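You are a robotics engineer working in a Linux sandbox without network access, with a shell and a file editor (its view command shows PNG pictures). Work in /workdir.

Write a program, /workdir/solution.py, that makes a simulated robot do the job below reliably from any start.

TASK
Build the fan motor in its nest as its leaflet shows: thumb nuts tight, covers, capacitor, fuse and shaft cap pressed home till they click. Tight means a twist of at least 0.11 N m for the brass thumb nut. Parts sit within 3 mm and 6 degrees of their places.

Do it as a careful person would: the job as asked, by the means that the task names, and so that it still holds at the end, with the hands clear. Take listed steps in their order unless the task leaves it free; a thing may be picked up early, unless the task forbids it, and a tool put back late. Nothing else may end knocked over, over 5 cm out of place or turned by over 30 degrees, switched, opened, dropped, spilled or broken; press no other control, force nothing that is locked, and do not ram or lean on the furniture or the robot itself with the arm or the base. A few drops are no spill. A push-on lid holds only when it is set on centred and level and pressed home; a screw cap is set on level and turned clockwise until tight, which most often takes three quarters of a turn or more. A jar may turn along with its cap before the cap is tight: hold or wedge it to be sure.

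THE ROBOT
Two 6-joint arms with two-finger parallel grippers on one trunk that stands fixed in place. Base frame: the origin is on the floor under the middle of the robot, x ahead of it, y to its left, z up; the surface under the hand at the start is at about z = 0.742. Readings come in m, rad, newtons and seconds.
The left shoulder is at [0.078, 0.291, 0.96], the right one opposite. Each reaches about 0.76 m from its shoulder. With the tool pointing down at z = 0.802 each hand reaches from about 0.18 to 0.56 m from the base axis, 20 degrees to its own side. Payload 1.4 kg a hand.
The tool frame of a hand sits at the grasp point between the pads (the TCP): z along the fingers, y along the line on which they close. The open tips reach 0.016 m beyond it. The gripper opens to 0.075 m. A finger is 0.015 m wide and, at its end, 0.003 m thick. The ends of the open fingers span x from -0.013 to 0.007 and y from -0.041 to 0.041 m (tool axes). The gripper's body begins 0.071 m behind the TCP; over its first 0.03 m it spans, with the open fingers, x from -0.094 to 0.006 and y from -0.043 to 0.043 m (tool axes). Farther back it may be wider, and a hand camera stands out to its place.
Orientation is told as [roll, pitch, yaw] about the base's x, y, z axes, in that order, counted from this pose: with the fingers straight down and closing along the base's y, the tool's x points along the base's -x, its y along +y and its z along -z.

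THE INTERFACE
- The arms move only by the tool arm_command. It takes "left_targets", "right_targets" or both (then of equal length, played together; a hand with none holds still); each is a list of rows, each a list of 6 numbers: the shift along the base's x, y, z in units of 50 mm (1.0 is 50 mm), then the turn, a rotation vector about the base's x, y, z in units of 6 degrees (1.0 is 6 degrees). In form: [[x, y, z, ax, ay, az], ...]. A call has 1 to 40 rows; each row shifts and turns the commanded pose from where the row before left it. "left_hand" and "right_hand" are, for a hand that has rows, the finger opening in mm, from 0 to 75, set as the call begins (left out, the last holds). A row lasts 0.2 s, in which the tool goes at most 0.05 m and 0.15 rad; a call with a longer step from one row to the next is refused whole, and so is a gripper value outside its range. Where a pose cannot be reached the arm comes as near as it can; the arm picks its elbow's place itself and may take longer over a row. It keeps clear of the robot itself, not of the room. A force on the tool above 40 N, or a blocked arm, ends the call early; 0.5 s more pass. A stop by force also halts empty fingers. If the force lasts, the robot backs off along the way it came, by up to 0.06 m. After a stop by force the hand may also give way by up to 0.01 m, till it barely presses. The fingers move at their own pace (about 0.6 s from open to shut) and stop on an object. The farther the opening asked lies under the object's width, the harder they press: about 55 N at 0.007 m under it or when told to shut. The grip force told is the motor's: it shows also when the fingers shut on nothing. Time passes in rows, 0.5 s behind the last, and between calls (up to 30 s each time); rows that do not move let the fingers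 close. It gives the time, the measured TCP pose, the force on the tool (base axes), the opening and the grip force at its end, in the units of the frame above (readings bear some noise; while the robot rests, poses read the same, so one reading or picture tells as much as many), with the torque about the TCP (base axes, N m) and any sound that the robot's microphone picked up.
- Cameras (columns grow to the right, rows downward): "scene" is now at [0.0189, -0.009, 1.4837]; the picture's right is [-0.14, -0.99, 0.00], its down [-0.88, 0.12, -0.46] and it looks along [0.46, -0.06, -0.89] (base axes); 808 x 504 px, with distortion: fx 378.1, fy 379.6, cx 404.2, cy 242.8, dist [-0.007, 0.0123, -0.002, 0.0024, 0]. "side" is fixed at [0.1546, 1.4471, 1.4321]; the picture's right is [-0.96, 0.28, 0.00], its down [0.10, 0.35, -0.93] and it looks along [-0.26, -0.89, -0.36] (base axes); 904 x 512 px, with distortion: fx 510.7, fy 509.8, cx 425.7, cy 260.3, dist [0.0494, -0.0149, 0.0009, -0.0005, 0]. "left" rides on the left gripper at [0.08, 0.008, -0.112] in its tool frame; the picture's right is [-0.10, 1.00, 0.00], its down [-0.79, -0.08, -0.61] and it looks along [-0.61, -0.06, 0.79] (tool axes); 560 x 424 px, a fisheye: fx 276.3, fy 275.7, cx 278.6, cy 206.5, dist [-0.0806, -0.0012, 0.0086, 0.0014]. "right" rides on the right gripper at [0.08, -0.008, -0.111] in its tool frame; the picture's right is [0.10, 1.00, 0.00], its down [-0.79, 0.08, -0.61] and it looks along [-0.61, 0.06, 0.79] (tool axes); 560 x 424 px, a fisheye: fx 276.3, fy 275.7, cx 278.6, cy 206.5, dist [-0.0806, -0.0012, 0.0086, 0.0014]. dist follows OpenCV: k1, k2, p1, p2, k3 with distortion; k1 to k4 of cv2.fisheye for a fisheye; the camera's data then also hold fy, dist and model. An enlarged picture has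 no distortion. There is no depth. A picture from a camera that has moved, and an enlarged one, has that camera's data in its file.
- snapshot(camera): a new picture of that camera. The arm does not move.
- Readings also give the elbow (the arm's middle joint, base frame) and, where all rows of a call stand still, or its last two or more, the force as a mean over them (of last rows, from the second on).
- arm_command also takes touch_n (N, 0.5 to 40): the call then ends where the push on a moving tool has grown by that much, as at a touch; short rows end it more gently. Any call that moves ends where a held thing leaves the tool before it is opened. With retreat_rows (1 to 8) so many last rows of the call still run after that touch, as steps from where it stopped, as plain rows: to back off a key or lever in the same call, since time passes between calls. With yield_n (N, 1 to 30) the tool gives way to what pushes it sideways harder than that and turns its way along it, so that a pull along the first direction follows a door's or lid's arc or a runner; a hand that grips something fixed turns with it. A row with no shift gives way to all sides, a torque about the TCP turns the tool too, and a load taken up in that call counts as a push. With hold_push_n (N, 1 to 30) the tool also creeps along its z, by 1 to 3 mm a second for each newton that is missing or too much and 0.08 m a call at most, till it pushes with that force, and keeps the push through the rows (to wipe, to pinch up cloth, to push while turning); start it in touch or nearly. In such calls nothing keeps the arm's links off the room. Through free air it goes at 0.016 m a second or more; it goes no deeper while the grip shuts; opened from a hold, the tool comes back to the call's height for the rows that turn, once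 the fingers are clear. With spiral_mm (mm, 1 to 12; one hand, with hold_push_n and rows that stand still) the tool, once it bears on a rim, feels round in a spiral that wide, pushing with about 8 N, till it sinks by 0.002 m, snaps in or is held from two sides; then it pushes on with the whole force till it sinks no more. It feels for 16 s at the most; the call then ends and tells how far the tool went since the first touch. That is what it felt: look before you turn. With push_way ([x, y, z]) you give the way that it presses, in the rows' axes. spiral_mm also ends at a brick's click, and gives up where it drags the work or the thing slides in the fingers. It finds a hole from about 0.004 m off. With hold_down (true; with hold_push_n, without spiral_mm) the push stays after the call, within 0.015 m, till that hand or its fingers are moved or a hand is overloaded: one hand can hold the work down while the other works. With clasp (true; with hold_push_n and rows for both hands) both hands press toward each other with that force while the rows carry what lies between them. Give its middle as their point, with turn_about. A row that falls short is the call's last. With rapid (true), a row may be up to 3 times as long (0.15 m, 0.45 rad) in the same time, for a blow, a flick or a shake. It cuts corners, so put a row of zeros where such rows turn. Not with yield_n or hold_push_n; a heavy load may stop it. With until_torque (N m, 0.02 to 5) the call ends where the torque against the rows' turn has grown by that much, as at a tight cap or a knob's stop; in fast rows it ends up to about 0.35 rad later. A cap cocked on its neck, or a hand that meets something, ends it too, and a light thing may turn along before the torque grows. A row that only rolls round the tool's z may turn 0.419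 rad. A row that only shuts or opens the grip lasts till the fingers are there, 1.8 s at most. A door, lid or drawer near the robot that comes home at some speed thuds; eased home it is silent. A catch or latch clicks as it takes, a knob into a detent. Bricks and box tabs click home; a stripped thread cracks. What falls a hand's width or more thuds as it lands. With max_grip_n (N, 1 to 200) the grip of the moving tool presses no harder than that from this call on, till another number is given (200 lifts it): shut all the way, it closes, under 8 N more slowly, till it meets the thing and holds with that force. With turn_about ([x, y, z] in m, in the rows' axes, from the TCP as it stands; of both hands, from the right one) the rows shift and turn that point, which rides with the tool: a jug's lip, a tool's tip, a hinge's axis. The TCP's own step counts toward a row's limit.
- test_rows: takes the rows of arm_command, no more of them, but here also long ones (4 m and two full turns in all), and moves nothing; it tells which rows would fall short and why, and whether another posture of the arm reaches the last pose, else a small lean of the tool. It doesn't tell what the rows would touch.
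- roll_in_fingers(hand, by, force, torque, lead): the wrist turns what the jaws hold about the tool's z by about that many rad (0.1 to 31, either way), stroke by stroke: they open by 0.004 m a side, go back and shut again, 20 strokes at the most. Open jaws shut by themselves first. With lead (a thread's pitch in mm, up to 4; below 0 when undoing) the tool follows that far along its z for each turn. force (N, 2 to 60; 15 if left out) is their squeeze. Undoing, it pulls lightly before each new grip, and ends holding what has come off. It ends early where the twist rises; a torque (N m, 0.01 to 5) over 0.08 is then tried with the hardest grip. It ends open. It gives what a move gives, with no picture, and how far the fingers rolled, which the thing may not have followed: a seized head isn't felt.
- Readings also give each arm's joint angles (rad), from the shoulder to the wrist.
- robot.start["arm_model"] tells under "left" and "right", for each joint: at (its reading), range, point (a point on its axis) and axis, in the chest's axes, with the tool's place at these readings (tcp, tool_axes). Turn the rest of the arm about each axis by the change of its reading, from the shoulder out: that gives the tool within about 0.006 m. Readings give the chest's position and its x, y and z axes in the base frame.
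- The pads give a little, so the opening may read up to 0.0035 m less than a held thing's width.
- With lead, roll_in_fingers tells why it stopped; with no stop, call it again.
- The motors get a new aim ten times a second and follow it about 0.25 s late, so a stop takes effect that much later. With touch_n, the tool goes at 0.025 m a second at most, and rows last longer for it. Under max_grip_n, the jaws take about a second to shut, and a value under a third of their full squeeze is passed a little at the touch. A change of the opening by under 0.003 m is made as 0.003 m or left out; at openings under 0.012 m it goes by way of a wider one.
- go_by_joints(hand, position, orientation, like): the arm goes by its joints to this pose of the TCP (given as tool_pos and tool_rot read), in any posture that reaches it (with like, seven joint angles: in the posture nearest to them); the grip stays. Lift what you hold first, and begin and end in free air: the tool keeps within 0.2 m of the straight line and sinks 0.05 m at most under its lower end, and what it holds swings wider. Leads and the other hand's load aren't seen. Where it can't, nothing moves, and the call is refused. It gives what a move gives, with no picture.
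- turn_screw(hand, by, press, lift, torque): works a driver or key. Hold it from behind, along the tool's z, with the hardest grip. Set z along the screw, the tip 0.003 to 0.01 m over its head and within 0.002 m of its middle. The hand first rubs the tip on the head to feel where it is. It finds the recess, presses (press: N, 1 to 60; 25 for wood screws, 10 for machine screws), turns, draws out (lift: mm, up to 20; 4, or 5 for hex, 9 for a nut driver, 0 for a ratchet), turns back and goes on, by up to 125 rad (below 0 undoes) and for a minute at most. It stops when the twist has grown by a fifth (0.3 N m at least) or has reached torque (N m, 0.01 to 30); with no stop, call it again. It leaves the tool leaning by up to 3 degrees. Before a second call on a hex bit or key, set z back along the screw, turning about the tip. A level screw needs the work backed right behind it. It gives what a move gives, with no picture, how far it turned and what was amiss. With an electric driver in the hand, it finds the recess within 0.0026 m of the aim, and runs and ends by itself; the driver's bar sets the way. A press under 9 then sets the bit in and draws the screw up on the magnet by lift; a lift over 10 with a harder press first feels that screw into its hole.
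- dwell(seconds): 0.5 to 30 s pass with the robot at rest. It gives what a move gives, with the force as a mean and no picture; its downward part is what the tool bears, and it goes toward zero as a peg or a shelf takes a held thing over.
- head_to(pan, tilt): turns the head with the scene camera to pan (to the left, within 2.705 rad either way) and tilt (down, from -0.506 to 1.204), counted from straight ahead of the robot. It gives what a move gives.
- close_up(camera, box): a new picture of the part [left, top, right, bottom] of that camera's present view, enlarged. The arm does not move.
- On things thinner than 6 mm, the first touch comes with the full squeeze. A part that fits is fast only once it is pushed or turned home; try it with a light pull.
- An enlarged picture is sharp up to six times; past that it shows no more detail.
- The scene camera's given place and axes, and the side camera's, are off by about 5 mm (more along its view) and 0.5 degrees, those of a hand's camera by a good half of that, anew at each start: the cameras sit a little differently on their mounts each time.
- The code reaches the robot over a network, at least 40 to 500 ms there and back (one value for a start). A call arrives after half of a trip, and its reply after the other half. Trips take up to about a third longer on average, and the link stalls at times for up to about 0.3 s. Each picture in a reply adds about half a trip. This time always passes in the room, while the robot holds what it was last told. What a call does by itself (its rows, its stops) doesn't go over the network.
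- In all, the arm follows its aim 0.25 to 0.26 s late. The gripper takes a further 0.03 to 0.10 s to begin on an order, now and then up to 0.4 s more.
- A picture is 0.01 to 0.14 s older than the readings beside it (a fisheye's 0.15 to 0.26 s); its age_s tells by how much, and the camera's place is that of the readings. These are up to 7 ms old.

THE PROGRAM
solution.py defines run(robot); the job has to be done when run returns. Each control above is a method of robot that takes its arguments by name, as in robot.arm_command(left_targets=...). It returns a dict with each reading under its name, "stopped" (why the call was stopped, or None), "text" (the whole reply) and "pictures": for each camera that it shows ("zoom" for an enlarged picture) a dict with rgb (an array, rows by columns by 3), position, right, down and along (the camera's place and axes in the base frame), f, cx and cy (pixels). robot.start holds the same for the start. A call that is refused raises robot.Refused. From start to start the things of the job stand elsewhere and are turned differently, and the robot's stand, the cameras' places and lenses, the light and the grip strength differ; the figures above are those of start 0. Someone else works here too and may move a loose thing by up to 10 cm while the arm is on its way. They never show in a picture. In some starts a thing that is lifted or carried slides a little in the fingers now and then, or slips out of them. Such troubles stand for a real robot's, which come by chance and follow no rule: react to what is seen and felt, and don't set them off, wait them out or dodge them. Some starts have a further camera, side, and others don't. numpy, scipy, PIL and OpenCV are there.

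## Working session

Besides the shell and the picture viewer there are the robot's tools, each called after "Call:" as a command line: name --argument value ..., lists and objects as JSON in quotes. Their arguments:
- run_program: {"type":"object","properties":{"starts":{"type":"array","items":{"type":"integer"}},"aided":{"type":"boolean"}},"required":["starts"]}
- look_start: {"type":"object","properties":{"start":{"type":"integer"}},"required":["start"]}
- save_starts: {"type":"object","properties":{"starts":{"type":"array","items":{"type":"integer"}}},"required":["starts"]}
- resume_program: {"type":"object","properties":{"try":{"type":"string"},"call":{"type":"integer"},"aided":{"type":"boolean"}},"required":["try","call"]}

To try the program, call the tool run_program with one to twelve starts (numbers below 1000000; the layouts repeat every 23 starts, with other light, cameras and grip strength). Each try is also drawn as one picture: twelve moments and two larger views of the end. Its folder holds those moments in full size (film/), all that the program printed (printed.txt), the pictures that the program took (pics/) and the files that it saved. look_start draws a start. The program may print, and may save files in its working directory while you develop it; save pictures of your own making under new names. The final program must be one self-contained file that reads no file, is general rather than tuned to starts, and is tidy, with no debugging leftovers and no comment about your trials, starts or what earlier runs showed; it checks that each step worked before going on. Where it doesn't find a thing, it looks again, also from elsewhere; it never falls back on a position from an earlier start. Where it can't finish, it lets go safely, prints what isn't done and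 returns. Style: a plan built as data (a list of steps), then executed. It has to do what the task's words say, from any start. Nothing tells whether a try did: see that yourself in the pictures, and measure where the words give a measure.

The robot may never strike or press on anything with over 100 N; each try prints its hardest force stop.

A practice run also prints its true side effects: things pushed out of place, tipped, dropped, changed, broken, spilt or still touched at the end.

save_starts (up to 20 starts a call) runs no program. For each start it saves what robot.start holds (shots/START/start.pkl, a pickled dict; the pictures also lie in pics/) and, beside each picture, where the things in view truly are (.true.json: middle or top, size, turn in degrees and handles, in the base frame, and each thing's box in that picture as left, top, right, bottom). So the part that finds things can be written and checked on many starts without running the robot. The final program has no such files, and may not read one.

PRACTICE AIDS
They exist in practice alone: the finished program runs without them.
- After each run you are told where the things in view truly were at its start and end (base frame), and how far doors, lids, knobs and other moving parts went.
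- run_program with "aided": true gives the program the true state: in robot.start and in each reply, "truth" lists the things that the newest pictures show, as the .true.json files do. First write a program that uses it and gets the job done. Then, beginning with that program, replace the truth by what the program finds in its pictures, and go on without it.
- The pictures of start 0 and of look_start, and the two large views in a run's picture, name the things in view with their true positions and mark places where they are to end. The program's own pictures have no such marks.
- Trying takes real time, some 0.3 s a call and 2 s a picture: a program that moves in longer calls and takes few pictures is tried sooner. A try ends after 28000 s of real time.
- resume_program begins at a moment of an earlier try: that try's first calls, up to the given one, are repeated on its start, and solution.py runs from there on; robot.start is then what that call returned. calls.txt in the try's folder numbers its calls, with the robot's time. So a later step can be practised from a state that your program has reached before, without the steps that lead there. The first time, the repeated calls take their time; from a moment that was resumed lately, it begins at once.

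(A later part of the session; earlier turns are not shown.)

```bash
cd /workdir; cat src/45_arm.py src/50_hand.py src/55_bench.py
```

```text
# ---------------------------------------------------------------- an arm

class Arm:
    """An arm's joints, from the base to the wrist's roll, and its commands."""

    LINKS = [(2, (0.02, 0, 0)), (1, (0, 0, 0.264)), (1, (0.245, 0, 0.06)), (1, (0.074, 0, 0)),
             (2, (0, 0, 0)), (0, (0.1662, 0, -0.044))]
    TOOL = spin(1, np.pi / 2)
    LOW = np.array([-1.9, -0.7, -1.17, -1.53, -1.53, -2.05])
    HIGH = np.array([1.9, 2.0, 1.47, 1.53, 1.53, 2.05])
    STIFFNESS = np.array([80, 80, 80, 10, 10, 10.0])

    def __init__(self, robot, side):
        self.robot, self.side = robot, side
        self.sign = 1 if side == "left" else -1
        self.base = np.array([0.06, 0.3 * self.sign, 0.9604])
        self.rest = np.array([1.35 * self.sign, -0.03, 0.21, 1.39, 0, 0])
        self.read(robot.start)
        self.aim, self.sent = self.q, self.reading

    def read(self, reply):
        turn = Rotation.from_euler("xyz", reply[self.side + "_tool_rot"]).as_matrix() @ np.diag([-1.0, 1, -1])
        self.reading = pose(reply[self.side + "_tool_pos"], turn)
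        self.q = self.solve(self.reading)
        self.wrench = np.r_[reply[self.side + "_ft_force"], reply[self.side + "_torque"]]
        self.width, self.squeeze = reply[self.side + "_gripper_width"], reply[self.side + "_grasp_force"]
        self.reply = reply

    def chain(self, q):
        """The places and axes of the joints, the TCP's place last, and the tool's pose."""
        turn, places, axes = np.eye(3), [np.broadcast_to(self.base, q.shape[:-1] + (3,))], []
        for k, (axis, link) in enumerate(self.LINKS):
            turn = turn @ spin(axis, q[..., k])
            axes.append(turn[..., axis])
            places.append(places[-1] + turn @ link)
        tool = np.broadcast_to(np.eye(4), q.shape[:-1] + (4, 4)).copy()
        tool[..., :3, :3], tool[..., :3, 3] = turn @ self.TOOL, places[-1]
        return np.stack(places, -2), np.stack(axes, -2), tool

    def tool(self, q):
        return self.chain(q)[2]

    def solve(self, tool, least_bend=0.0):
        """The joints for tool poses; out of reach, the elbow comes out as straight as it may be."""
        turn = tool[..., :3, :3] @ self.TOOL.T
        wrist = tool[..., :3, 3] - turn @ self.LINKS[5][1] - self.base
        yaw = np.arctan2(wrist[..., 1], wrist[..., 0])
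        turn = spin(2, -yaw) @ turn
        pitch = np.arctan2(-turn[..., 2, 0], turn[..., 0, 0])
        out = np.hypot(wrist[..., 0], wrist[..., 1]) - 0.02 - 0.074 * np.cos(pitch)
        up = wrist[..., 2] + 0.074 * np.sin(pitch)
        upper, fore = 0.264, np.hypot(0.245, 0.06)
        bend = np.arccos(np.clip((out ** 2 + up ** 2 - upper ** 2 - fore ** 2) / (2 * upper * fore), -1, 1))
        bend = np.maximum(bend, least_bend)
        shoulder = np.arctan2(out, up) - np.arctan2(fore * np.sin(bend), upper + fore * np.cos(bend))
        elbow = bend - np.arctan2(0.245, 0.06)
        return np.stack([yaw, shoulder, elbow, pitch - shoulder - elbow, np.arcsin(np.clip(turn[..., 1, 0], -1, 1)),
                         np.arctan2(-turn[..., 1, 2], turn[..., 1, 1])], -1)

    def slack(self, q):
        """How far the joints are from their nearest limit."""
        return np.minimum(q - self.LOW, self.HIGH - q).min(-1)

    def jacobian(self, q, point=(0, 0, 0)):
        places, axes, tool = self.chain(q)
        return np.c_[np.cross(axes, carry(tool, np.array(point)) - places[:-1]), axes].T

    def forcing(self, q, force, point, torque=(0, 0, 0)):
        """What to add to the joints' aim so that a point of the tool pushes with a force."""
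        return self.jacobian(q, point).T @ np.r_[force, torque] / self.STIFFNESS

    def rows(self, aims):
        """Rows of arm_command through these joint aims, with more put in where a step is too long."""
        rows = []
        for aim in aims:
            for count in itertools.count(1):
                poses = np.r_[[self.sent], self.tool(np.linspace(self.aim, aim, count + 1)[1:])]
                shifts = np.diff(poses[:, :3, 3], axis=0)
                turns = vector_of(poses[1:, :3, :3] @ poses[:-1, :3, :3].transpose(0, 2, 1))
                if np.linalg.norm(shifts, axis=1).max() < 0.047 and np.linalg.norm(turns, axis=1).max() < 0.145:
                    break
            rows += np.c_[shifts / 0.05, turns / (6 * DEG)].tolist()
            self.aim, self.sent = aim, poses[-1]
        return rows

    def follow(self, path, opening=None, **options):
        """Runs through joint places, a row each at least; returns why it was stopped, if it was."""
        rows = self.rows(np.clip(path, self.LOW - [0, 0.3, 0.1, 0, 0, 0], self.HIGH))
        if opening is not None:
            options[self.side + "_hand"] = float(np.clip(opening / MM, 0, 75))
        for k in range(0, len(rows), 40):
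            self.read(self.robot.arm_command(**{self.side + "_targets": rows[k:k + 40]}, **options))
            if self.reply["stopped"]:
                self.aim, self.sent = self.q, self.reading
                return self.reply["stopped"]
        return None


# ---------------------------------------------------------------- a hand: an arm with its errors and its camera

class Hand(Arm):
    """Moves and looks in the table's true frame, by what is believed of the arm's errors."""

    FRICTION = np.array([6, 14, -10, 10, 10, 10]) * 1e-3
    DRAG = np.array([4.5, 12, 8, 8, 7, 6]) * 1e-3
    SHAKE = np.array([1.5, 1.5, -1.3, -1.3, 1.1, 1.1, -0.9, -0.9, 0.7, 0.7, -0.5, -0.5, 0])
    PLAY = np.array([2, 2.5, 2.5, 2, 1.2, 1]) * 1e-3
    WANDER = np.array([3, 6, 8, 6, 4, 4]) * 1e-3
    CENTRE = np.array([0.5, 0, TABLE_Z])

    def __init__(self, robot, side, belief):
        super().__init__(robot, side)
        self.belief = belief
        first = robot.start["pictures"][side]
        self.lens = {key: first[key] for key in ("f", "cx", "cy", "dist")}
        self.offsets, self.wander, self.play, self.mount = ((side, n) for n in ("offsets", "wander", "play", "mount"))
        self.errors = ["stand", self.offsets, self.wander, self.play, self.mount]
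        belief.set(self.offsets, np.zeros(6), np.diag(np.array([0.025, 0.025, 0.04, 0.06, 0.04, 0.05]) ** 2))
        belief.set(self.wander, np.zeros(6), np.diag(self.WANDER ** 2))
        belief.set(self.play, np.zeros(6), np.diag(self.PLAY ** 2))
        belief.set(self.mount, inverse(self.reading) @ camera_of(first), spread(3, 0.4))
        self.trim, self.burden = np.zeros(6), None
        self.calibrated = False

    def error(self):
        return self.belief[self.offsets] + self.belief[self.wander] + self.belief[self.play]

    def true(self, q=None):
        """The tool's true pose at these joint readings, or now."""
        return motion(self.belief["stand"], self.CENTRE) @ self.tool((self.q if q is None else q) + self.error())

    def joints(self, tools):
        """The joint readings at which the tool truly has these poses."""
        error = self.error()
        least_bend = np.arctan2(0.245, 0.06) + self.LOW[2] + error[2]
        return self.solve(inverse(motion(self.belief["stand"], self.CENTRE)) @ tools, max(least_bend, 0.1)) - error

    def reaches(self, tools, margin=0.06):
        q = self.joints(tools)
        return (self.slack(q) > margin) & (q[..., 2] + self.error()[2] > self.LOW[2])

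    def camera(self):
        return self.true() @ self.belief[self.mount]

    def picture(self, points, margin):
        """An enlarged view of some points and of a margin (m) round them."""
        local = carry(inverse(self.camera()), points)
        angle = np.minimum(np.arctan2(np.linalg.norm(local[:, :2], axis=1), local[:, 2]), 1.2)
        radius = self.lens["f"] * angle * (1 + self.lens["dist"][0] * angle ** 2)
        pixels = np.array([self.lens["cx"], self.lens["cy"]]) + unit(local[:, :2]) * radius[:, None]
        pixels = np.clip(pixels, (70, 10), (490, 330))
        half = np.ptp(pixels, axis=0).max() / 2 + self.lens["f"] * margin / np.linalg.norm(local, axis=1).min()
        half = np.clip(half, 45, 165)
        middle = np.clip((pixels.min(0) + pixels.max(0)) / 2, half, (560 - half, 424 - half))
        box = np.r_[middle - half, middle + half].tolist()
        return View(self.robot.close_up(camera=self.side, box=box)["pictures"]["zoom"], self.camera())

    def bias(self, q):
        """What the aim must differ from the joints for the arm to carry itself and its load."""
        return self.trim + (self.forcing(q, UP * self.burden[0], self.burden[1]) if self.burden else 0)

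    def send(self, aims, opening=None, **options):
        """Runs through joint aims, and lets the belief forget what the move has changed."""
        before, swing = self.q, np.ptp(np.r_[[self.q], aims], axis=0)
        stopped = self.follow(aims, opening, **options)
        travel = np.maximum(np.abs(self.q - before), swing - 2 * np.abs(self.FRICTION))
        for name, size, keep in ((self.play, self.PLAY, np.exp(-travel / 0.008)),
                                 (self.wander, self.WANDER, np.full(6, np.exp(-np.linalg.norm(self.q - before) / 1.5)))):
            self.belief.fade(name, keep, size)
        return stopped

    def move(self, path, opening=None, **options):
        return self.send([q + self.bias(q) for q in path], opening, **options)

    def line(self, goal, step, start=None):
        """Joint places along a straight way of the tool."""
        start = self.true() if start is None else start
        twist = twist_of(goal @ inverse(start), start[:3, 3])
        count = int(max(np.linalg.norm(twist[:3]) / step, np.linalg.norm(twist[3:]) / 0.1)) + 1
        return self.joints(np.array([motion(twist * (k + 1) / count, start[:3, 3]) @ start for k in range(count)]))

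    def settle(self, path, opening=None):
        """Runs a path in free air and ends with fading shakes, which take the joints through their friction."""
        if self.move([*path, *(path[-1] + np.outer(self.SHAKE, self.FRICTION))], opening):
            raise Trouble("the arm was stopped on its way: " + str(self.reply["stopped"]))
        miss = path[-1] - self.q
        self.trim += miss * np.clip(np.abs(miss / self.FRICTION) / 2, 0.25, 0.9)

    def glide(self, tool, step=4 * MM):
        """Goes slowly and straight, with a light tremor so that the joints do not trail."""
        path = self.line(tool, step)
        return self.move([*(path + 0.8 * np.outer(np.resize([1, 1, -1, -1], len(path)), self.FRICTION)), path[-1]])

    def rub(self, tool, point, force, lead=()):
        """Bears down lightly at a pose, shaking and circling ever less, so that a held part feels about."""
        q, count = self.joints(tool), len(self.SHAKE)
        circle = spin(2, 1.1 * np.arange(count) + self.reply["time_s"])[:, :, 0] * np.linspace(2, 0, count)[:, None]
        self.move([*lead, *(q + self.forcing(q, side - UP * force, point) + shake * self.FRICTION
                            for side, shake in zip(circle, self.SHAKE))])

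    def push(self, tool, point, forces):
        """Aims at a pose and pushes a point of the tool straight down on top of that, a row for each force."""
        q = self.joints(tool)
        return self.move([q + self.forcing(q, -UP * force, point) for force in forces])

    def home_in(self, point, place, within):
        for _ in range(3):
            miss = place - carry(self.true(), point)
            if np.linalg.norm(miss) < within or np.linalg.norm(self.wrench[:3]) > 5:
                break
            self.nudge(point, miss)

    def nudge(self, point, shift):
        """Shifts a point of the tool a little by shoulder and wrist alone, while friction holds the rest."""
        joints = [1, 3, 4]
        rates = self.jacobian(self.q + self.error(), point)[:3, joints]
        step = np.zeros(6)
        step[joints] = np.linalg.solve(rates.T @ rates + 0.015 ** 2 * np.eye(3), rates.T @ shift)
        centre, way = self.q + self.bias(self.q), np.sign(step)
        lead = np.maximum((self.aim - centre) * way, self.DRAG)
        aim = np.where(np.abs(step) > 1e-3, centre + way * lead + step, self.aim)
        self.send([(self.aim + aim) / 2, aim])

    def grip(self, opening):
        self.send([self.aim] * 2, opening)

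    def heard(self, *sounds):
        return any(sound in line for line in self.reply["text"].splitlines() if line.startswith("heard") for sound in sounds)


# ---------------------------------------------------------------- the bench: where things are

@dataclass(eq=False)
class Thing:
    name: str
    kind: Kind
    holder: object = None
    built: bool = False
    lost: bool = True
    strain: object = None


class Bench:
    """The nest, the things round it and the hands. The nest, as first seen, fixes the frame."""

    ON_TABLE = spread((3, 3, 0.3), (0.4, 0.4, 3))

    def __init__(self, robot, names):
        self.robot, self.belief = robot, Belief()
        self.belief.set("stand", np.zeros(6), spread((7, 7, 1), (0.1, 0.1, 0.8)))
        self.hands = [Hand(robot, side, self.belief) for side in ("left", "right")]
        self.nest = Thing("nest", NEST, built=True)
        self.things = [self.nest, *(Thing(name, KINDS[name]) for name in [*names, "stand"])]
        self.leaflet = self.clutter = self.free = None

    def pose(self, thing):
        return thing.holder.true() @ self.belief[thing] if thing.holder else self.belief[thing]

    def put(self, thing, T, cov, holder=None):
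        self.belief.set(thing, T, cov)
        thing.holder, thing.lost, thing.strain = holder, False, np.eye(4)

    def present(self, but=()):
        return [thing for thing in self.things if not thing.lost and thing not in but]

    def bodies(self, things):
        return [(thing.kind.solids, self.pose(thing) @ thing.strain) for thing in things]

    # ------------------------------------------------------------ looking from the head

    def overview(self):
        """The table as the head camera sees it, stitched from four enlarged pictures."""
        height, width = self.robot.start["pictures"]["scene"]["rgb"].shape[:2]
        boxes = [np.array([u, v, u + 1 / 3, v + 1 / 3]) * ([width, height] * 2) for u in (0.17, 0.497) for v in (0.2, 0.525)]
        picture = stitch([self.robot.close_up(camera="scene", box=box.tolist())["pictures"]["zoom"] for box in boxes])
        return Survey(View(picture, camera_of(picture)), white_balance(picture["rgb"]))

    def survey(self):
        """Finds the nest if it is not known yet, and every loose thing anew."""
        survey = self.overview()
        if self.nest.lost:
            found = survey.find([NEST], [], survey.seen)
            if not found:
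                raise Trouble("the nest is not in sight")
            T = found[0].pose
            self.put(self.nest, NEST.resting(T[:3, 3], heading(T[:3, 0]), False), spread(0.01, 0.001))
            self.leaflet = survey.leaflet(found[0].pose)
        loose = [thing for thing in self.things if not thing.built and not thing.holder]
        for thing in loose:
            thing.lost = True
        self.search(survey, loose)
        self.search(survey, [thing for thing in loose if thing.lost], toppled=True)
        self.chart(survey)

    def fixed(self):
        return [([LEAFLET], self.leaflet), ([SHELF], np.eye(4))]

    def search(self, survey, things, toppled=False):
        """Looks for lost things on the table round the nest."""
        area = np.linalg.norm(survey.cells - self.pose(self.nest)[:3, 3], axis=-1) < 0.48
        known = self.bodies(self.present()) + self.fixed()
        things = list(things)
        for one in survey.find([thing.kind for thing in things], known, area, toppled):
            thing = next(thing for thing in things if thing.kind is one.kind)
            things.remove(thing)
            self.put(thing, one.pose, self.ON_TABLE)

    def chart(self, survey):
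        """Notes the free mat, and as clutter whatever else stands on it."""
        view = survey.view
        mat = survey.blur(survey.mat, 2 * MM) > 0.35
        hull = cv2.convexHull(cv2.findNonZero(cv2.erode(np.uint8(mat), np.ones((15, 15)))))
        table = cv2.fillConvexPoly(np.zeros(mat.shape, np.uint8), hull, 1) > 0
        known = cv2.dilate(survey.flatten(view.silhouette(self.bodies(self.present()))), np.ones((11, 11))) > 0
        hidden = cv2.dilate(survey.flatten(view.silhouette(self.fixed())), np.ones((11, 11))) > 0
        bare = np.maximum(survey.mat, survey.likeness(survey.flat, WOOD))
        clutter = (survey.blur(bare, 2 * MM) < 0.25) & table & survey.seen & ~known & ~hidden
        clutter &= np.linalg.norm(survey.cells - self.pose(self.nest)[:3, 3], axis=-1) < 0.55
        cells = survey.cells[::3, ::3][clutter[::3, ::3]]
        heights = np.clip(survey.blur(clutter, 12 * MM)[::3, ::3][clutter[::3, ::3]] * 0.1, 0.015, 0.055)
        self.clutter = np.vstack([cells + np.outer(heights * share, UP) for share in (0.5, 1)])
        room = cv2.distanceTransform(np.uint8(table & ~clutter & ~hidden & survey.seen), cv2.DIST_L2, 5) * survey.CELL
        even = cv2.erode(np.uint8(mat | known), np.ones((15, 15))) > 0
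        self.free = np.c_[survey.cells[::5, ::5][even[::5, ::5]], room[::5, ::5][even[::5, ::5]]]

    # ------------------------------------------------------------ looking from a hand

    def in_the_way(self, hand, view, thing):
        """The bodies that could hide a part of the thing."""
        def cone(one):
            ray = carry(self.pose(one), one.kind.middle) - view.eye
            return ray, np.arcsin(min(1, one.kind.radius / np.linalg.norm(ray)))

        ray, width = cone(thing)
        near = [one for one in self.present([thing]) if angle_between(cone(one)[0], ray) < cone(one)[1] + width]
        return self.bodies(near) + [(gripper(hand.width)[:3], hand.true())]

    def study(self, hand, view, thing, need=0.5):
        """Fits a thing to a hand's picture; if enough of its edges are there, the belief learns from it."""
        view.camera, T = hand.camera(), self.pose(thing)
        about = carry(T, thing.kind.middle)
        rates = self.belief.rates([*hand.errors, thing], lambda: twist_of(
            view.camera @ inverse(hand.camera()) @ self.pose(thing) @ inverse(T), about))
        prior = rates @ self.belief.cov @ rates.T + spread(0.1, 0.1)
        reach = 3 * np.sqrt(np.linalg.eigvalsh(prior[:3, :3])[-1])
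        search = reach if reach * view.f / np.linalg.norm(about - view.eye) > 14 else 0
        fit = view.fit(self.bodies([thing]), self.in_the_way(hand, view, thing), about, prior, search)
        if fit.support < need:
            return False
        ray = np.r_[about - view.eye, 0, 0, 0] * 0.08 * MM / thing.kind.bulk.half.max()
        blur = np.eye(6) + fit.gain @ (spread(0.08, 0.1) + np.outer(ray, ray))
        gain = np.linalg.solve(blur, fit.gain)
        mean = twist_of(fit.motion, about)
        mean = prior @ np.linalg.solve(np.eye(6) + gain @ prior, np.linalg.solve(blur, (np.linalg.inv(prior) + fit.gain) @ mean))
        self.belief.absorb(rates, prior, mean, gain)
        return True

    def look(self, hand, thing, *others, doubt=None, points=None, margin=10 * MM):
        """Takes a picture of a thing and fits it, and then others; tells whether the thing was there.

        If it does not fit as expected, it is sought once more with `doubt` added to its pose.
        """
        view = hand.picture(carry(self.pose(thing), thing.kind.corners) if points is None else points, margin)
        seen = self.study(hand, view, thing)
        if not seen and doubt is not None:
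            self.belief.loosen(thing, doubt)
            seen = self.study(hand, view, thing)
        for other in others:
            self.study(hand, view, other)
        self.view = view
        return seen

    def orient(self, hand, *others):
        """Finds where the hand truly is, by the nest."""
        if not self.look(hand, self.nest, *others):
            self.belief.loosen(hand.wander, np.diag((2 * hand.WANDER) ** 2))
            if not self.look(hand, self.nest, *others):
                raise Trouble("the hand's camera does not find the nest")

    def aim_camera(self, hand):
        """Finds how the camera sits on the hand, by the open fingers."""
        T = hand.true()
        view = hand.picture(carry(T, np.vstack([wire.corners for wire in OPEN_FINGERS])), 10 * MM)
        rates = self.belief.rates([hand.mount], lambda: twist_of(view.camera @ inverse(hand.camera()), T[:3, 3]))
        prior = rates @ self.belief.cov @ rates.T + spread(0.1, 0.05)
        fit = view.fit([(OPEN_FINGERS, T)], [], T[:3, 3], prior, 10 * MM)
        if fit.support > 0.7:
            self.belief.absorb(rates, prior, twist_of(fit.motion, T[:3, 3]), fit.gain)
        return fit.support > 0.7

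    # ------------------------------------------------------------ room

    def obstacles(self, but=()):
        """Points on everything that a hand must keep off, each with the distance to keep from it."""
        clouds = [(carry(self.pose(thing), thing.kind.skin), 0 if thing.built or not thing.kind.holds else 2 * MM)
                  for thing in self.present(but) if not thing.holder]
        clouds += [(carry(self.leaflet, LEAFLET_FACE), 8 * MM), (SHELF_EDGE, 15 * MM), (self.clutter, 3 * MM)]
        return np.vstack([np.c_[points, np.full(len(points), keep)] for points, keep in clouds])


def clearance(solids, T, obstacles, enough=0.03):
    """How far some solids at a pose are from the table and the obstacles, up to `enough`."""
    gap = enough
    for solid in solids:
        corners = carry(T, solid.corners)
        low, high = corners.min(0) - enough - 0.015, corners.max(0) + enough + 0.015
        near = obstacles[obstacles[:, 2] > low[2]]
        near = near[(near[:, 0] > low[0]) & (near[:, 0] < high[0]) & (near[:, 1] > low[1]) & (near[:, 1] < high[1])]
        gaps = solid.distance((near[:, :3] - T[:3, 3]) @ T[:3, :3]) - near[:, 3]
        gap = min(gap, corners[:, 2].min() - TABLE_Z, gaps.min(initial=enough))
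    return gap
```

```bash
cd /workdir; cat src/60_planner.py src/65_travel.py
```

```text
# ---------------------------------------------------------------- choosing grasps

DOWN = np.diag([-1.0, 1, -1])


@dataclass
class Grasps:
    """Tool poses in a thing's frame. Those of one family hold it alike, by its symmetry."""
    tools: np.ndarray
    family: np.ndarray
    width: np.ndarray
    cost: np.ndarray


@functools.lru_cache(None)
def grasps_of(kind):
    rows = []
    for step, lean, (rank, hold) in itertools.product(range(24), range(-33, 34), enumerate(kind.holds)):
        if kind.jaws[0] != kind.jaws[1] and step % 6:
            continue
        turn = spin(1, -lean * 4 * DEG) @ DOWN
        tips = (FINGERTIPS - PAD) @ turn.T
        beyond = max(0, (tips[:, 0] * np.sign(lean)).max() - kind.bulk.half[step // 6 % 2] + 2.5 * MM)
        place = np.array([-np.sign(lean) * beyond, 0, hold * MM - tips[:, 2].min()]) - turn @ PAD
        family = (step % (24 // kind.turns if kind.turns else 1) * 67 + lean + 33) * len(kind.holds) + rank
        rows.append((pose(turn=spin(2, step * 15 * DEG)) @ pose(place, turn), family,
                     kind.jaws[1 - step // 6 % 2] * MM, 0.4 * rank))
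    return Grasps(*(np.array(column) for column in zip(*rows)))


class Station:
    """A resting pose of a thing, and for one hand the cost of each grasp there.

    The costs are first those of reach and posture; room for the hand is checked only when asked.
    """

    def __init__(self, hand, kind, T, grasps, rise, spare, obstacles, cost=0.0):
        self.hand, self.kind, self.pose, self.grasps = hand, kind, T, grasps
        self.rise, self.spare, self.obstacles = rise, spare, obstacles
        tools = T @ grasps.tools
        pitch = np.arctan2(-tools[:, 2, 0], -tools[:, 2, 2])
        self.index = np.nonzero((np.abs(tools[:, 2, 1]) < 0.2) & (pitch > -46 * DEG) & (pitch < 85 * DEG))[0]
        self.tools, pitch = tools[self.index], pitch[self.index]
        lowest = (self.tools[:, 2, :3] @ np.vstack([s.corners for s in gripper(0.04)]).T).min(1) + self.tools[:, 2, 3]
        ends = np.array([self.tools, pose(UP * rise) @ self.tools])
        slack = hand.slack(hand.joints(ends)).min(0)
        self.cost = (cost + grasps.cost[self.index] + ((pitch - 12 * DEG) / (35 * DEG)) ** 2
                     + 2 * np.clip(1 - slack / 0.35, 0, 1) ** 2 + 0.1 * (hand.joints(self.tools)[:, 4:] ** 2).sum(1))
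        self.cost[~hand.reaches(ends).all(0) | (lowest < TABLE_Z)] = np.inf
        self.checked = np.zeros(len(self.index), bool)
        self.tally()

    def tally(self):
        self.best = np.full(self.grasps.family.max() + 1, np.inf)
        np.minimum.at(self.best, self.grasps.family[self.index], self.cost)

    def choice(self, family):
        return np.argmin(np.where(self.grasps.family[self.index] == family, self.cost, np.inf))

    def opening(self, k):
        return min(0.075, self.grasps.width[self.index[k]] + self.spare)

    def check(self, k):
        """Adds the cost of a tight spot to a grasp; tells whether that had been done before."""
        if self.checked[k]:
            return True
        own = carry(self.pose, self.kind.skin)
        obstacles = np.r_[self.obstacles, np.c_[own, np.zeros(len(own))]]
        gap = 0.01
        for rise in (0, self.rise):
            if gap > 0.7 * MM:
                gap = min(gap, clearance(gripper(self.opening(k)), moved(self.tools[k], UP * rise), obstacles, 0.006))
        self.cost[k] += 3 * max(0, 1 - gap / (4 * MM)) ** 2 if gap > 0.7 * MM else np.inf
        self.checked[k] = True
        self.tally()
        return False


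@dataclass
class Carry:
    """One hand takes a thing by a grasp and sets it down, in the end with the tool at `tool`."""
    hand: Hand
    grasp: np.ndarray
    width: float
    opening: float
    goal: np.ndarray
    tool: np.ndarray
    final: bool
    cost: float


def cheapest_carry(starts, goals, stops=(), most=1):
    """The first carry of the cheapest way from a start to a goal, in up to `most` carries by way of stops.

    Starts, goals and stops are lists of places, each a list of one Station for each hand.
    """
    places = [*starts, *stops, *goals]
    is_stop = np.array([0] * len(starts) + [1] * len(stops) + [0] * len(goals), bool)
    table = np.array([np.concatenate([station.best for station in place]) for place in places])
    families = len(places[0][0].best)
    while True:
        reached = np.r_[np.zeros(len(starts)), np.full(len(places) - len(starts), np.inf)]
        trail, ends = [], []
        for _ in range(most):
            taken = reached[:, None] + table
            source = taken.argmin(0)
            set_down = taken.min(0) + table + 2.5
            trail.append((source, set_down.argmin(1)))
            ends.append(set_down.min(1)[-len(goals):])
            reached = np.where(is_stop, set_down.min(1), np.inf)
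        count, goal = np.unravel_index(np.argmin(ends), np.shape(ends))
        cost = ends[count][goal]
        if not np.isfinite(cost):
            return None
        place, settled = len(places) - len(goals) + goal, True
        for source, column in trail[count::-1]:
            hand, family = divmod(column[place], families)
            pair = []
            for index in (place, source[column[place]]):
                station = places[index][hand]
                pair.append((station, station.choice(family)))
                settled &= station.check(pair[-1][1])
                table[index, hand * families:(hand + 1) * families] = station.best
            place = index
        if settled:
            (to, j), (start, i) = pair
            return Carry(start.hand, start.grasps.tools[start.index[i]], start.grasps.width[start.index[i]],
                         start.opening(i), to.pose, to.tools[j], count == 0, cost)


def free_spots(bench, thing, count):
    """Roomy places on the mat, well apart, to set a thing down for a new grasp."""
    others = bench.obstacles([thing])[::3]
    spots, room = bench.free[:, :3], bench.free[:, 3]
    room = np.minimum(room, cKDTree(others[:, :2]).query(spots[:, :2])[0])
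    reach = np.min([np.linalg.norm(spots[:, :2] - hand.base[:2], axis=1) for hand in bench.hands], 0)
    merit = np.minimum(room, 0.07) - 0.15 * np.abs(reach - 0.38)
    away = np.linalg.norm(spots - bench.pose(bench.nest)[:3, 3], axis=1)
    merit[(room < thing.kind.bulk.half.max() + 0.015) | (away > 0.36)] = -np.inf
    chosen = []
    while len(chosen) < count and np.isfinite(merit.max()):
        chosen.append(spots[merit.argmax()])
        merit[np.linalg.norm(spots - chosen[-1], axis=1) < 0.07] = -np.inf
    return chosen


def plan_carry(bench, thing, goals, rise):
    """How to begin bringing a thing to one of its goals (poses with costs), which are entered from `rise` above."""
    kind, T, grasps = thing.kind, bench.pose(thing), grasps_of(thing.kind)
    obstacles = bench.obstacles([thing])
    lying = abs(T[2, 2]) < 0.7
    if lying and not kind.turns:
        T = bench.belief.values[thing] = T @ pose(turn=spin(2, np.arctan2(-T[2, 1], -T[2, 0])))

    def place(T, rise, spare, cost=0.0):
        return [Station(hand, kind, T, grasps, rise, spare, obstacles, cost) for hand in bench.hands]

    starts = [place(T, 0.035, 14 * MM), place(T, 0.035, 8 * MM, 1.0)]
    ends = [place(goal, rise - goal[2, 3] + goals[0][0][2, 3], 7 * MM, cost) for goal, cost in goals]
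    direct = cheapest_carry(starts, ends)
    if direct and direct.cost < 6:
        return direct
    stops = []
    for spot in free_spots(bench, thing, 8):
        if kind is not KINDS["rotor"]:
            yaws = np.arange(0, 2 * np.pi / kind.turns, 15 * DEG) if kind.turns else [0]
            stops += [place(kind.resting(spot, yaw, False), 0.035, 14 * MM) for yaw in yaws]
        if lying:
            stops += [place(kind.resting(spot, yaw, True), 0.035, 14 * MM) for yaw in np.arange(0, 2 * np.pi, 20 * DEG)]
    return cheapest_carry(starts, ends, stops, 4)


# ---------------------------------------------------------------- getting about

def route(bench, hand, goal, opening):
    """Joint places from here to the goal's that keep the hand and its load off everything."""
    solids = gripper(max(opening or 0, hand.width))
    solids += [Hull(carry(bench.belief[thing], thing.kind.corners) / MM) for thing in bench.things if thing.holder is hand]
    obstacles = bench.obstacles()
    ends = [hand.true(), hand.true(goal)]
    room = 0.025 if hand.calibrated else 0.05
    gaps = [clearance(solids, T, obstacles, room) for T in ends]

    def by_way_of(height, back):
        vias = [moved(T, UP * max(height - T[2, 3], 0) + back * unit((hand.base - T[:3, 3]) * [1, 1, 0])) for T in ends]
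        knots = [hand.q, *np.clip(hand.joints(np.array(vias)), hand.LOW + 0.05, hand.HIGH - 0.05), goal]
        return np.vstack([np.linspace(a, b, int(np.abs(b - a).max() / 0.01) + 2)[1:] for a, b in zip(knots, knots[1:])])

    def paced(path):
        """The path in steps that are short near its ends, and how far each lies from the ends."""
        tools = hand.true(np.r_[[hand.q], path])
        turns = np.linalg.norm(vector_of(tools[1:, :3, :3] @ tools[:-1, :3, :3].transpose(0, 2, 1)), axis=1)
        way = np.cumsum(np.maximum(np.linalg.norm(np.diff(tools[:, :3, 3], axis=0), axis=1), 0.3 * turns))
        pace = np.clip(0.008 + 0.4 * np.minimum(way, way[-1] - way), 0, 0.037)
        rows = np.cumsum(np.diff(way, prepend=0) / pace)
        picks = np.searchsorted(rows, np.linspace(0, rows[-1], int(rows[-1]) + 2)[1:]).clip(0, len(path) - 1)
        return path[picks], np.c_[way, way[-1] - way][picks]

    lowest = min(T[2, 3] for T in ends)
    paths = [paced(by_way_of(lowest + rise, back)) for rise in np.arange(0, 0.25, 0.03) for back in (0, 0.04, 0.1)]
    best = np.inf, None
    for path, away in sorted(paths, key=lambda one: len(one[0])):
        harm = 0
        for T, need in zip(hand.true(path), np.minimum((gaps + 0.25 * away).min(1) - 2 * MM, room)):
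            harm += max(0, need - clearance(solids, T, obstacles, room)) ** 2
            if harm > best[0]:
                break
        if harm < best[0]:
            best = harm, path
        if harm == 0:
            break
    return best[1]


def travel(bench, hand, tool, opening=None):
    """Takes the hand through free air to a pose, with the other hand out of the way."""
    for other in bench.hands:
        if other is not hand:
            park(bench, other)
    hand.settle(route(bench, hand, hand.joints(tool), opening), opening)


def park(bench, hand):
    if np.abs(hand.q - hand.rest).max() > 0.1:
        hand.move(route(bench, hand, hand.rest, None))


def vantage(bench, hand, point, distance, swivel, pitch):
    """A free tool pose from which the hand's camera looks at a point, as near as can be to the one described."""
    radial, mount = heading(point - hand.base), hand.belief[hand.mount]
    tries = np.array(list(itertools.product(np.arange(0, 0.2, 0.03), np.arange(-1.2, 1.3, 0.2), np.arange(-0.3, 1.5, 0.1))))
    tries = tries[np.argsort(np.abs(tries - [0, swivel, pitch]) @ [8, 1, 1])]
    turns = spin(2, radial + tries[:, 1]) @ spin(1, -tries[:, 2]) @ DOWN
    tools = np.tile(np.eye(4), (len(tries), 1, 1))
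    tools[:, :3, :3] = turns
    tools[:, :3, 3] = point - turns @ mount[:3, 3] - turns @ mount[:3, 2] * (distance + tries[:, :1])
    obstacles, room = bench.obstacles(), 0.025 if hand.calibrated else 0.055
    for tool in tools[hand.reaches(tools, 0.1)]:
        if clearance(gripper(0.05), tool, obstacles, room) >= room:
            return tool
    raise Trouble("the hand finds no place to look from")


def calibrate(bench, hand):
    """Learns the arm's errors from a few views of the nest."""
    hand.settle([hand.rest], 75 * MM)
    bench.aim_camera(hand)
    for view in ((0.32, 0, 0), (0.27, -0.9, 0.4), (0.27, 0.9, 0.2)):
        travel(bench, hand, vantage(bench, hand, bench.pose(bench.nest)[:3, 3], *view), 50 * MM)
        bench.orient(hand)
        hand.calibrated = True
```

```bash
cd /workdir; cat src/70_skills.py src/90_plan.py dev/harness.py
```

```text
# ---------------------------------------------------------------- taking and setting down

IN_HAND = spread((1.5, 0.4, 1.5), (1, 3, 1))


def standoff(kind, grasp):
    """How far back along the fingers the hand is clear of a thing that it is to take."""
    return np.clip(0.03 - carry(inverse(grasp), kind.corners)[:, 2].min(), 0.035, 0.09)


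def take(bench, thing, plan):
    """Grips a thing as planned and lifts it."""
    hand, kind = plan.hand, thing.kind
    back = pose(-UP * standoff(kind, plan.grasp))
    travel(bench, hand, bench.pose(thing) @ plan.grasp @ back, plan.opening)
    for _ in range(3):
        if not bench.look(hand, thing, doubt=bench.ON_TABLE * 4, margin=20 * MM):
            raise Trouble(f"the {thing.name} is not where it was")
        over = bench.pose(thing) @ plan.grasp @ back
        if np.linalg.norm((over - hand.true())[:3, 3]) < 3 * MM:
            break
        hand.settle(hand.line(over, 0.01))
    hand.glide(bench.pose(thing) @ plan.grasp)
    hand.home_in(PAD, carry(bench.pose(thing) @ plan.grasp, PAD), 1.5 * MM)
    hand.grip(plan.width - kind.squash * MM)
    if not -7 * MM < hand.width - plan.width < 2 * MM:
        let_go(bench, hand, plan.opening, 0.035)
        raise Trouble(f"the fingers did not close on the {thing.name}")
    held = inverse(hand.true()) @ bench.pose(thing)
    middle = carry(held, kind.middle)
    bench.put(thing, moved(held, [0, -middle[1], 0]), IN_HAND, hand)
    hand.burden = kind.weight, middle
    if kind.squash < 10:
        across, share = np.r_[held[1, :3], 0], hand.width / plan.width
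        thing.strain = np.diag([share ** -0.6, share ** -0.6, 1, 1]) + np.outer(across, across) * (share - share ** -0.6)
    hand.settle(hand.line(moved(hand.true(), UP * 0.035), 0.008))
    check_hold(bench, hand, thing)


def check_hold(bench, hand, thing):
    if not bench.look(hand, thing, doubt=IN_HAND * 9):
        raise Trouble(f"the {thing.name} is not in the fingers")


def let_go(bench, hand, opening, rise, doubt=spread(0.7, 1)):
    """Opens the fingers and draws the hand straight up."""
    for thing in bench.things:
        if thing.holder is hand:
            bench.put(thing, bench.pose(thing), doubt)
    hand.burden = None
    hand.send([hand.q + hand.bias(hand.q)] * 2)
    hand.grip(opening)
    hand.glide(moved(hand.true(), UP * rise))


def set_aside(bench, thing, plan):
    """Sets a held thing down on the mat, for a better grasp."""
    hand, kind = plan.hand, thing.kind
    goal = plan.tool @ inverse(plan.grasp)
    travel(bench, hand, moved(goal, UP * 0.02) @ inverse(bench.belief[thing]))
    bench.belief.loosen(thing, IN_HAND)
    check_hold(bench, hand, thing)
    hand.glide(moved(goal, -UP * 4 * MM) @ inverse(bench.belief[thing]))
    let_go(bench, hand, plan.width + 14 * MM, 0.035)
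    T = bench.pose(thing)
    bench.put(thing, moved(goal, (T - goal)[:3, 3] * [1, 1, 0]), bench.ON_TABLE)


def fetch(bench, thing, goals, rise):
    """Gets a thing into a hand, so that it can be brought to one of its goals."""
    for _ in range(6):
        plan = plan_carry(bench, thing, goals, rise)
        if plan is None:
            raise Trouble(f"no grasp brings the {thing.name} to its place")
        if not plan.hand.calibrated:
            calibrate(bench, plan.hand)
            continue
        take(bench, thing, plan)
        if plan.final:
            return plan
        set_aside(bench, thing, plan)
    raise Trouble(f"the {thing.name} was taken up too often")


# ---------------------------------------------------------------- fitting a part

class Fitting:
    """A held part on its way down into its seat."""

    OFFSETS = np.array([(0, 0), (0, 0), (1.3, 0), (-1.3, 0), (0, 1), (0, -1), (2.4, 0), (-2.4, 0), (1.2, 1.2), (-1.2, -1.2),
                        (1.2, -1.2), (-1.2, 1.2)]) * MM

    def __init__(self, bench, thing, step, plan):
        self.bench, self.thing, self.step, self.plan, self.hand = bench, thing, step, plan, plan.hand
        self.goal = plan.tool @ inverse(plan.grasp)
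        self.guide = next((one for one in bench.things[::-1] if one.built and one.name == step.guide), bench.nest)

    @property
    def point(self):
        return self.bench.belief[self.thing][:3, 3]

    def foot(self):
        return self.bench.pose(self.thing)[:3, 3]

    def height(self):
        return self.foot()[2] - TABLE_Z

    def target(self, height, guided=False):
        """The place of the part's foot at a height over the table; if guided, on the axis of the part that it meets."""
        place = np.r_[self.goal[:2, 3], TABLE_Z + height]
        if guided and self.guide is not self.bench.nest:
            place[:2] = carry(self.bench.pose(self.guide), UP * self.guide.kind.height)[:2]
        return place

    def tool(self, place):
        return pose(place, self.goal[:3, :3]) @ inverse(self.bench.belief[self.thing])

    def look(self, place):
        bench = self.bench
        bench.orient(self.hand, *[one for one in bench.present([bench.nest]) if one.built and one.kind.radius > 0.05])
        points = np.r_[carry(bench.pose(self.thing), self.thing.kind.corners), [place - UP * 0.015]]
        bench.belief.loosen(self.thing, IN_HAND / 9)
        if not bench.look(self.hand, self.thing, self.guide, doubt=IN_HAND * 9, points=points):
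            raise Trouble(f"the {self.thing.name} is not in the fingers")

    def line_up(self, gate, guided):
        for _ in range(4):
            self.look(self.target(gate, guided))
            over = self.target(gate + 8 * MM, guided)
            tilt = np.linalg.norm(vector_of(self.bench.pose(self.thing) @ inverse(self.goal)))
            if np.linalg.norm((self.foot() - over) * [1, 1, 0.5]) < 3.5 * MM and tilt < 2 * DEG:
                break
            self.hand.settle(self.hand.line(self.tool(over), 0.01))

    def enter(self, gate, depth, guided):
        """Rubs the part about on the rim of a gate until it sinks in."""
        hand, extra = self.hand, np.zeros(3)
        sight = spin(2, heading(self.foot() - hand.camera()[:3, 3]))[:, :2]
        lead = hand.line(self.tool(self.target(gate, guided)), 3 * MM)
        for k, offset in enumerate(np.tile(self.OFFSETS, (2, 1))):
            place = self.target(gate, guided) + sight @ offset
            hand.rub(self.tool(place + extra), self.point, 1.5 + 0.05 * k, lead)
            if self.height() < gate - depth:
                return
            if k % 4 == 1:
                self.look(place)
            lead, extra = (), np.clip(extra + (place - self.foot()) * [0.5, 0.5, 0], -4 * MM, 4 * MM)
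        raise Trouble(f"the {self.thing.name} does not go in")

    def lower(self, height, force):
        """Lets the part down to a height, where it bears on what it meets."""
        tool = self.tool(self.target(height))
        self.hand.rub(tool, self.point, force, self.hand.line(tool, 3 * MM))

    def run(self):
        gates, end = np.array(self.step.gates) * MM, self.goal[2, 3] - TABLE_Z
        travel(self.bench, self.hand, self.tool(self.target(max(gates[0], end) + 12 * MM, True)))
        self.line_up(max(gates[0], end), True)
        for k, gate in enumerate(gates[gates > end + 2 * MM]):
            self.enter(gate, 2 * MM, k == 0)
        self.lower(end, 0 if self.plan.drop else 2)


def press(hand, tool, point, enough):
    """Pushes a point of the tool down ever harder, until there is a click or `enough` says so; then eases off."""
    last, home = 0, False
    for force in (6, 10, 14, 18, 22, 25, 28):
        stopped = hand.push(tool, point, np.linspace(last, force, 4)[1:])
        last, home = force, hand.heard("snap", "click") or enough()
        if home or stopped:
            break
    if not stopped:
        hand.push(tool, point, np.linspace(last, 0, 4))
    return home


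def thumb(bench, hand, thing, turn):
    """Presses a part home with the fingertips, the tool turned as given."""
    opening, height = np.array(thing.kind.thumb) * MM
    tip = FINGERTIPS[np.argmin(FINGERTIPS @ turn[2])]
    touch = pose(carry(bench.pose(thing), UP * height) - turn @ tip, turn)
    hand.settle(hand.line(moved(touch, UP * 8 * MM), 0.008), opening)
    bench.orient(hand, thing)
    hand.rub(touch, tip, 1.5, hand.line(touch, 3 * MM))
    home = press(hand, touch, tip, lambda: False)
    hand.glide(moved(touch, UP * 0.03))
    return home


def fit_part(bench, thing, step):
    seat = bench.pose(bench.nest) @ pose(np.array(step.seat) * MM)
    goals = [(moved(seat, UP * drop * MM), drop / 3) for drop in step.drops]
    rise = (step.gates[0] - step.seat[2] + 14) * MM
    plan = fetch(bench, thing, goals, rise)
    plan.drop = plan.goal[2, 3] - seat[2, 3] > MM
    hand = plan.hand
    fitting = Fitting(bench, thing, step, plan)
    fitting.run()
    home = not step.tight
    if step.tight and not plan.drop:
        home = press(hand, fitting.tool(seat[:3, 3]), fitting.point, lambda: False)
    let_go(bench, hand, min(plan.width + 7 * MM, 75 * MM), max(rise, thing.kind.height))
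    bench.put(thing, pose(seat[:3, 3], fitting.goal[:3, :3]), spread((0.8, 0.8, 2), (2, 2, 1)))
    hand.settle([hand.q])
    bench.orient(hand)
    thing.built = True
    if not bench.look(hand, thing, doubt=spread(3, 6)):
        raise Trouble(f"the {thing.name} is not in its seat")
    if not home and thing.kind.thumb:
        thumb(bench, hand, thing, plan.tool[:3, :3])
        hand.settle([hand.q])
        bench.orient(hand)
        bench.belief.loosen(thing, spread((0.5, 0.5, 3), 2))
        bench.look(hand, thing)


# ---------------------------------------------------------------- the plan

@dataclass
class Step:
    part: str
    seat: tuple             # where its foot ends, in the nest's frame (mm)
    gates: tuple            # heights of its foot at which it has to find a way in (mm)
    guide: str = "nest"     # what it meets at the first gate
    drops: tuple = (0,)     # how far over its seat it may be let go, where the fingers cannot follow (mm)
    tight: bool = False


PLAN = [
    Step("fuse", (-66, 0, 13), (17,), tight=True),
    Step("capacitor", (66, 0, 13), (17,), tight=True),
    Step("bush", (0, 0, 13), (23,), tight=True),
    Step("felt ring", (0, 0, 13), (33,), drops=(10, 14)),
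    Step("black cover", (0, 0, 13), (29,), "felt ring", drops=(0, 3, 6, 10), tight=True),
    Step("spacer", (0, 0, 36.6), (38,)),
    Step("stator", (0, 0, 39.8), (90.8,)),
    Step("rotor", (0, 0, 13), (49,), "spacer"),
    Step("spacer", (0, 0, 73), (148,), "rotor", drops=(0, 4, 8)),
    Step("shield", (0, 0, 73), (130, 100.8), "rotor"),
    *(Step("nut", (x, y, 97), (100.8,)) for x, y in POSTS),
    Step("bush", (0, 0, 93), (148, 103), "rotor", tight=True),
    Step("felt ring", (0, 0, 93), (113,), drops=(10,)),
    Step("blue cover", (0, 0, 93), (125, 109), "rotor", tight=True),
    Step("shaft cap", (0, 0, 135), (148,), "rotor", tight=True),
]


def prepare(robot):
    bench = Bench(robot, [step.part for step in PLAN])
    for hand in bench.hands:
        hand.move([hand.rest])
    bench.survey()
    return bench


def perform(bench, step):
    nest = bench.pose(bench.nest)[:3, 3]
    loose = [thing for thing in bench.present() if thing.name == step.part and not thing.built]
    fit_part(bench, min(loose, key=lambda thing: np.linalg.norm(bench.pose(thing)[:3, 3] - nest)), step)


def run(robot):
    bench = prepare(robot)
    for step in PLAN:
        perform(bench, step)
"""dev harness: logging, overlays, state pickles"""
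import sys,os,pickle,io,types,traceback,time
sys.path.insert(0,'/workdir/dev')
import numpy as np,cv2
np.set_printoptions(precision=1,suppress=True,linewidth=200)
C=types.ModuleType('core');sys.modules['core']=C
_src=open('/workdir/dev/core.py').read();open('core_used.py','w').write(_src);exec(compile(_src,os.path.abspath('core_used.py'),'exec'),C.__dict__)
from core import *
G=types.SimpleNamespace(n=0,t=0,B=None,R=None,truth=None,on=True,hook=None)
LOG=open('log.txt','w',buffering=1)
def log(*a): print(G.n,'%.0fs'%G.t,*a,file=LOG)
class Proxy:
    def __init__(s,r): s._r=r;s.start=r.start;s.Refused=r.Refused
    def __getattr__(s,k):
        f=getattr(s._r,k)
        def g(**kw):
            G.n+=1;r=f(**kw);G.t=r.get('time_s',G.t);G.last=r
            if r.get('truth'):G.truth=r['truth']
            if r.get('stopped'):log('STOPPED',r['stopped'])
            for line in r.get('text','').split('\n'):
                if line and not line.startswith(('left','right','chest','head pan','time_s','stopped')) and k!='close_up':log('TEXT',line[:260])
            return r
        return g
class P(pickle.Pickler):
    def persistent_id(s,o):
        if isinstance(o,Proxy):return 'robot'
        if isinstance(o,C.Kind):return next(k for k,v in {**KINDS,'nest':NEST}.items() if v is o)
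        if isinstance(o,C.View):return 'none'
class U(pickle.Unpickler):
    def persistent_load(s,k): return G.R if k=='robot' else None if k=='none' else {**KINDS,'nest':NEST}[k]
def save(tag,*st):
    with open(f'state_{tag}_{G.n}.pkl','wb') as f:P(f).dump((G.n,G.B,st))
def load(path):
    G.n,G.B,st=U(open(path,'rb')).load()
    for t in G.B.things:
        if t.strain is None:t.strain=np.eye(4)
    return st
def rel(T):
    N=G.B.pose(G.B.nest);L=inverse(N)@T;p=L[:3,3]/MM;p[2]=(T[2,3]-TABLE_Z)/MM
    return 'at %s tilt %s yaw %.1f'%(p,np.degrees(L[:2,2]),np.degrees(np.arctan2(L[1,0],L[0,0])))
def held(h): return next((t for t in G.B.things if t.holder is h),None) if G.B else None
def wrapm(cls,name,after=None,before=None):
    f=getattr(cls,name)
    def g(*a,**k):
        x=before(*a,**k) if before else None
        r=f(*a,**k)
        if after:after(r,x,*a,**k)
        return r
    setattr(cls,name,g)
def a_send(r,x,h,aims,*a,**k):
    if G.B is None or G.B.nest.lost:return
    t=held(h);who=[f.name for f in traceback.extract_stack()[:-2] if f.name not in('g','move','send')][-2:]
    log(' ',h.side[0],'.'.join(who),len(aims),rel(G.B.pose(t)) if t else 'tcp %s'%(h.true()[:3,3]/MM),'F',h.wrench[:3],'w%.1f g%.0f'%(h.width/MM,h.squeeze))
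wrapm(C.Hand,'send',a_send)
NL=open('nudge.txt','w',buffering=1)
def a_nudge(r,x,h,point,shift): print(*np.round(np.r_[x[0]*1e3,(x[1]-x[0])*1e3,(h.aim-x[0])*1e3,(h.q-x[0])*1e3,h.bias(h.q)*1e3,shift*1e3,(carry(h.true(),point)-carry(h.true(x[0]),point))*1e3,h.wrench[2]],2),file=NL)
wrapm(C.Hand,'nudge',a_nudge,lambda h,*a:(h.q,h.aim))
def a_fit(r,x,*a,**k): G.fit=r
wrapm(C.View,'fit',a_fit)
def a_study(r,x,B,h,V,t,*a,**k):
    f=G.fit;tw=twist_of(f.motion,f.about)
    log('   see',t.name,'ok' if r else 'NO','sup %.2f n%d'%(f.support,f.count),'d',tw[:3]/MM,tw[3:]/DEG,rel(B.pose(t)) if t is not B.nest else '')
    if not hasattr(V,'im'):V.im=(255*(V.rgb/255.)**.75).astype(np.uint8);pickle.dump((dict(rgb=None,f=V.f,cx=V.centre[0],cy=V.centre[1]),V.camera,h.true(),h.width,t.name,x),open(f'v_{G.n}.pkl','wb'));cv2.imwrite(f'raw_{G.n}.png',V.rgb[...,::-1])
    cam=V.camera;V.camera=h.camera()
    Pt,_=V.edges(B.bodies([t]),B.in_the_way(h,V,t),8)
    for u in V.project(Pt):cv2.circle(V.im,tuple(int(round(x*16)) for x in u),18,((255,0,255) if t.holder else (0,255,255)) if r else (255,0,0),-1,cv2.LINE_AA,4)
    V.camera=cam;cv2.imwrite(f'look_{G.n}.jpg',V.im[::-1,::-1,::-1])
wrapm(C.Bench,'study',a_study,lambda B,h,V,t,*a,**k:B.pose(t))
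def a_plan(p,x,B,t,*a,**k):
    pit=lambda T:np.arctan2(-T[2,0],-T[2,2])/DEG
    log('PLAN',t.name,p and '%s pitch %.0f>%.0f final %s cost %.1f open %.0f goal %s'%(p.hand.side,pit(B.pose(t)@p.grasp),pit(p.tool),p.final,p.cost,p.opening/MM,rel(p.goal)))
wrapm(C,'plan_carry',a_plan)
def a_over(S,x,B):
    G.S=S;cv2.imwrite(f'over_{G.n}.png',S.view.rgb[...,::-1])
wrapm(C.Bench,'overview',a_over)
def a_survey(r,x,B,*a,**k):
    G.B=B;log('SURVEY lost',[t.name for t in B.things if t.lost])
    V=G.S.view;im=V.rgb.copy()
    for u in V.project(V.edges(B.bodies(B.present()),(),4)[0]):cv2.circle(im,tuple(int(round(x*16)) for x in u),10,(255,0,255),-1,cv2.LINE_AA,4)
    cv2.imwrite(f'survey_{G.n}.jpg',im[...,::-1])
wrapm(C.Bench,'survey',a_survey)
wrapm(C.Bench,'aim_camera',lambda r,x,B,h:log('mount',r,'%.2f'%G.fit.support,twist_of(G.fit.motion,G.fit.about)*1e3))
def a_cal(r,x,B,h): log('offsets',h.side,h.error()*1e3,'trim',h.trim*1e3)
wrapm(C,'calibrate',a_cal)
wrapm(C,'fetch',lambda p,x,B,t,*a,**k:save('f%02d'%G.k,t,p))
def go(robot,steps,state=None,extra=None):
    G.R=Proxy(robot);k=-1
    try:
        if state:
            import glob
            st=load(glob.glob(f'/workdir/runs/{state[0]}*/state_*_{state[1]}.pkl')[0])
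            if st:
                k=G.k=steps[0];steps=steps[1:];f=C.fetch
                def once(*a,**kw): C.fetch=f;return st[1]
                C.fetch=once;C.fit_part(G.B,st[0],PLAN[k])
        else: G.B=C.prepare(G.R)
        for k in steps:
            G.k=k
            save('s%02d'%k);log('==== STEP',k,PLAN[k].part);C.perform(G.B,PLAN[k])
        save('s%02d'%(k+1))
        if extra:extra(G.B)
        print('done',G.n,'calls')
    except Exception as e:
        log(traceback.format_exc());print('FAIL at call',G.n,repr(e)[:200])
```

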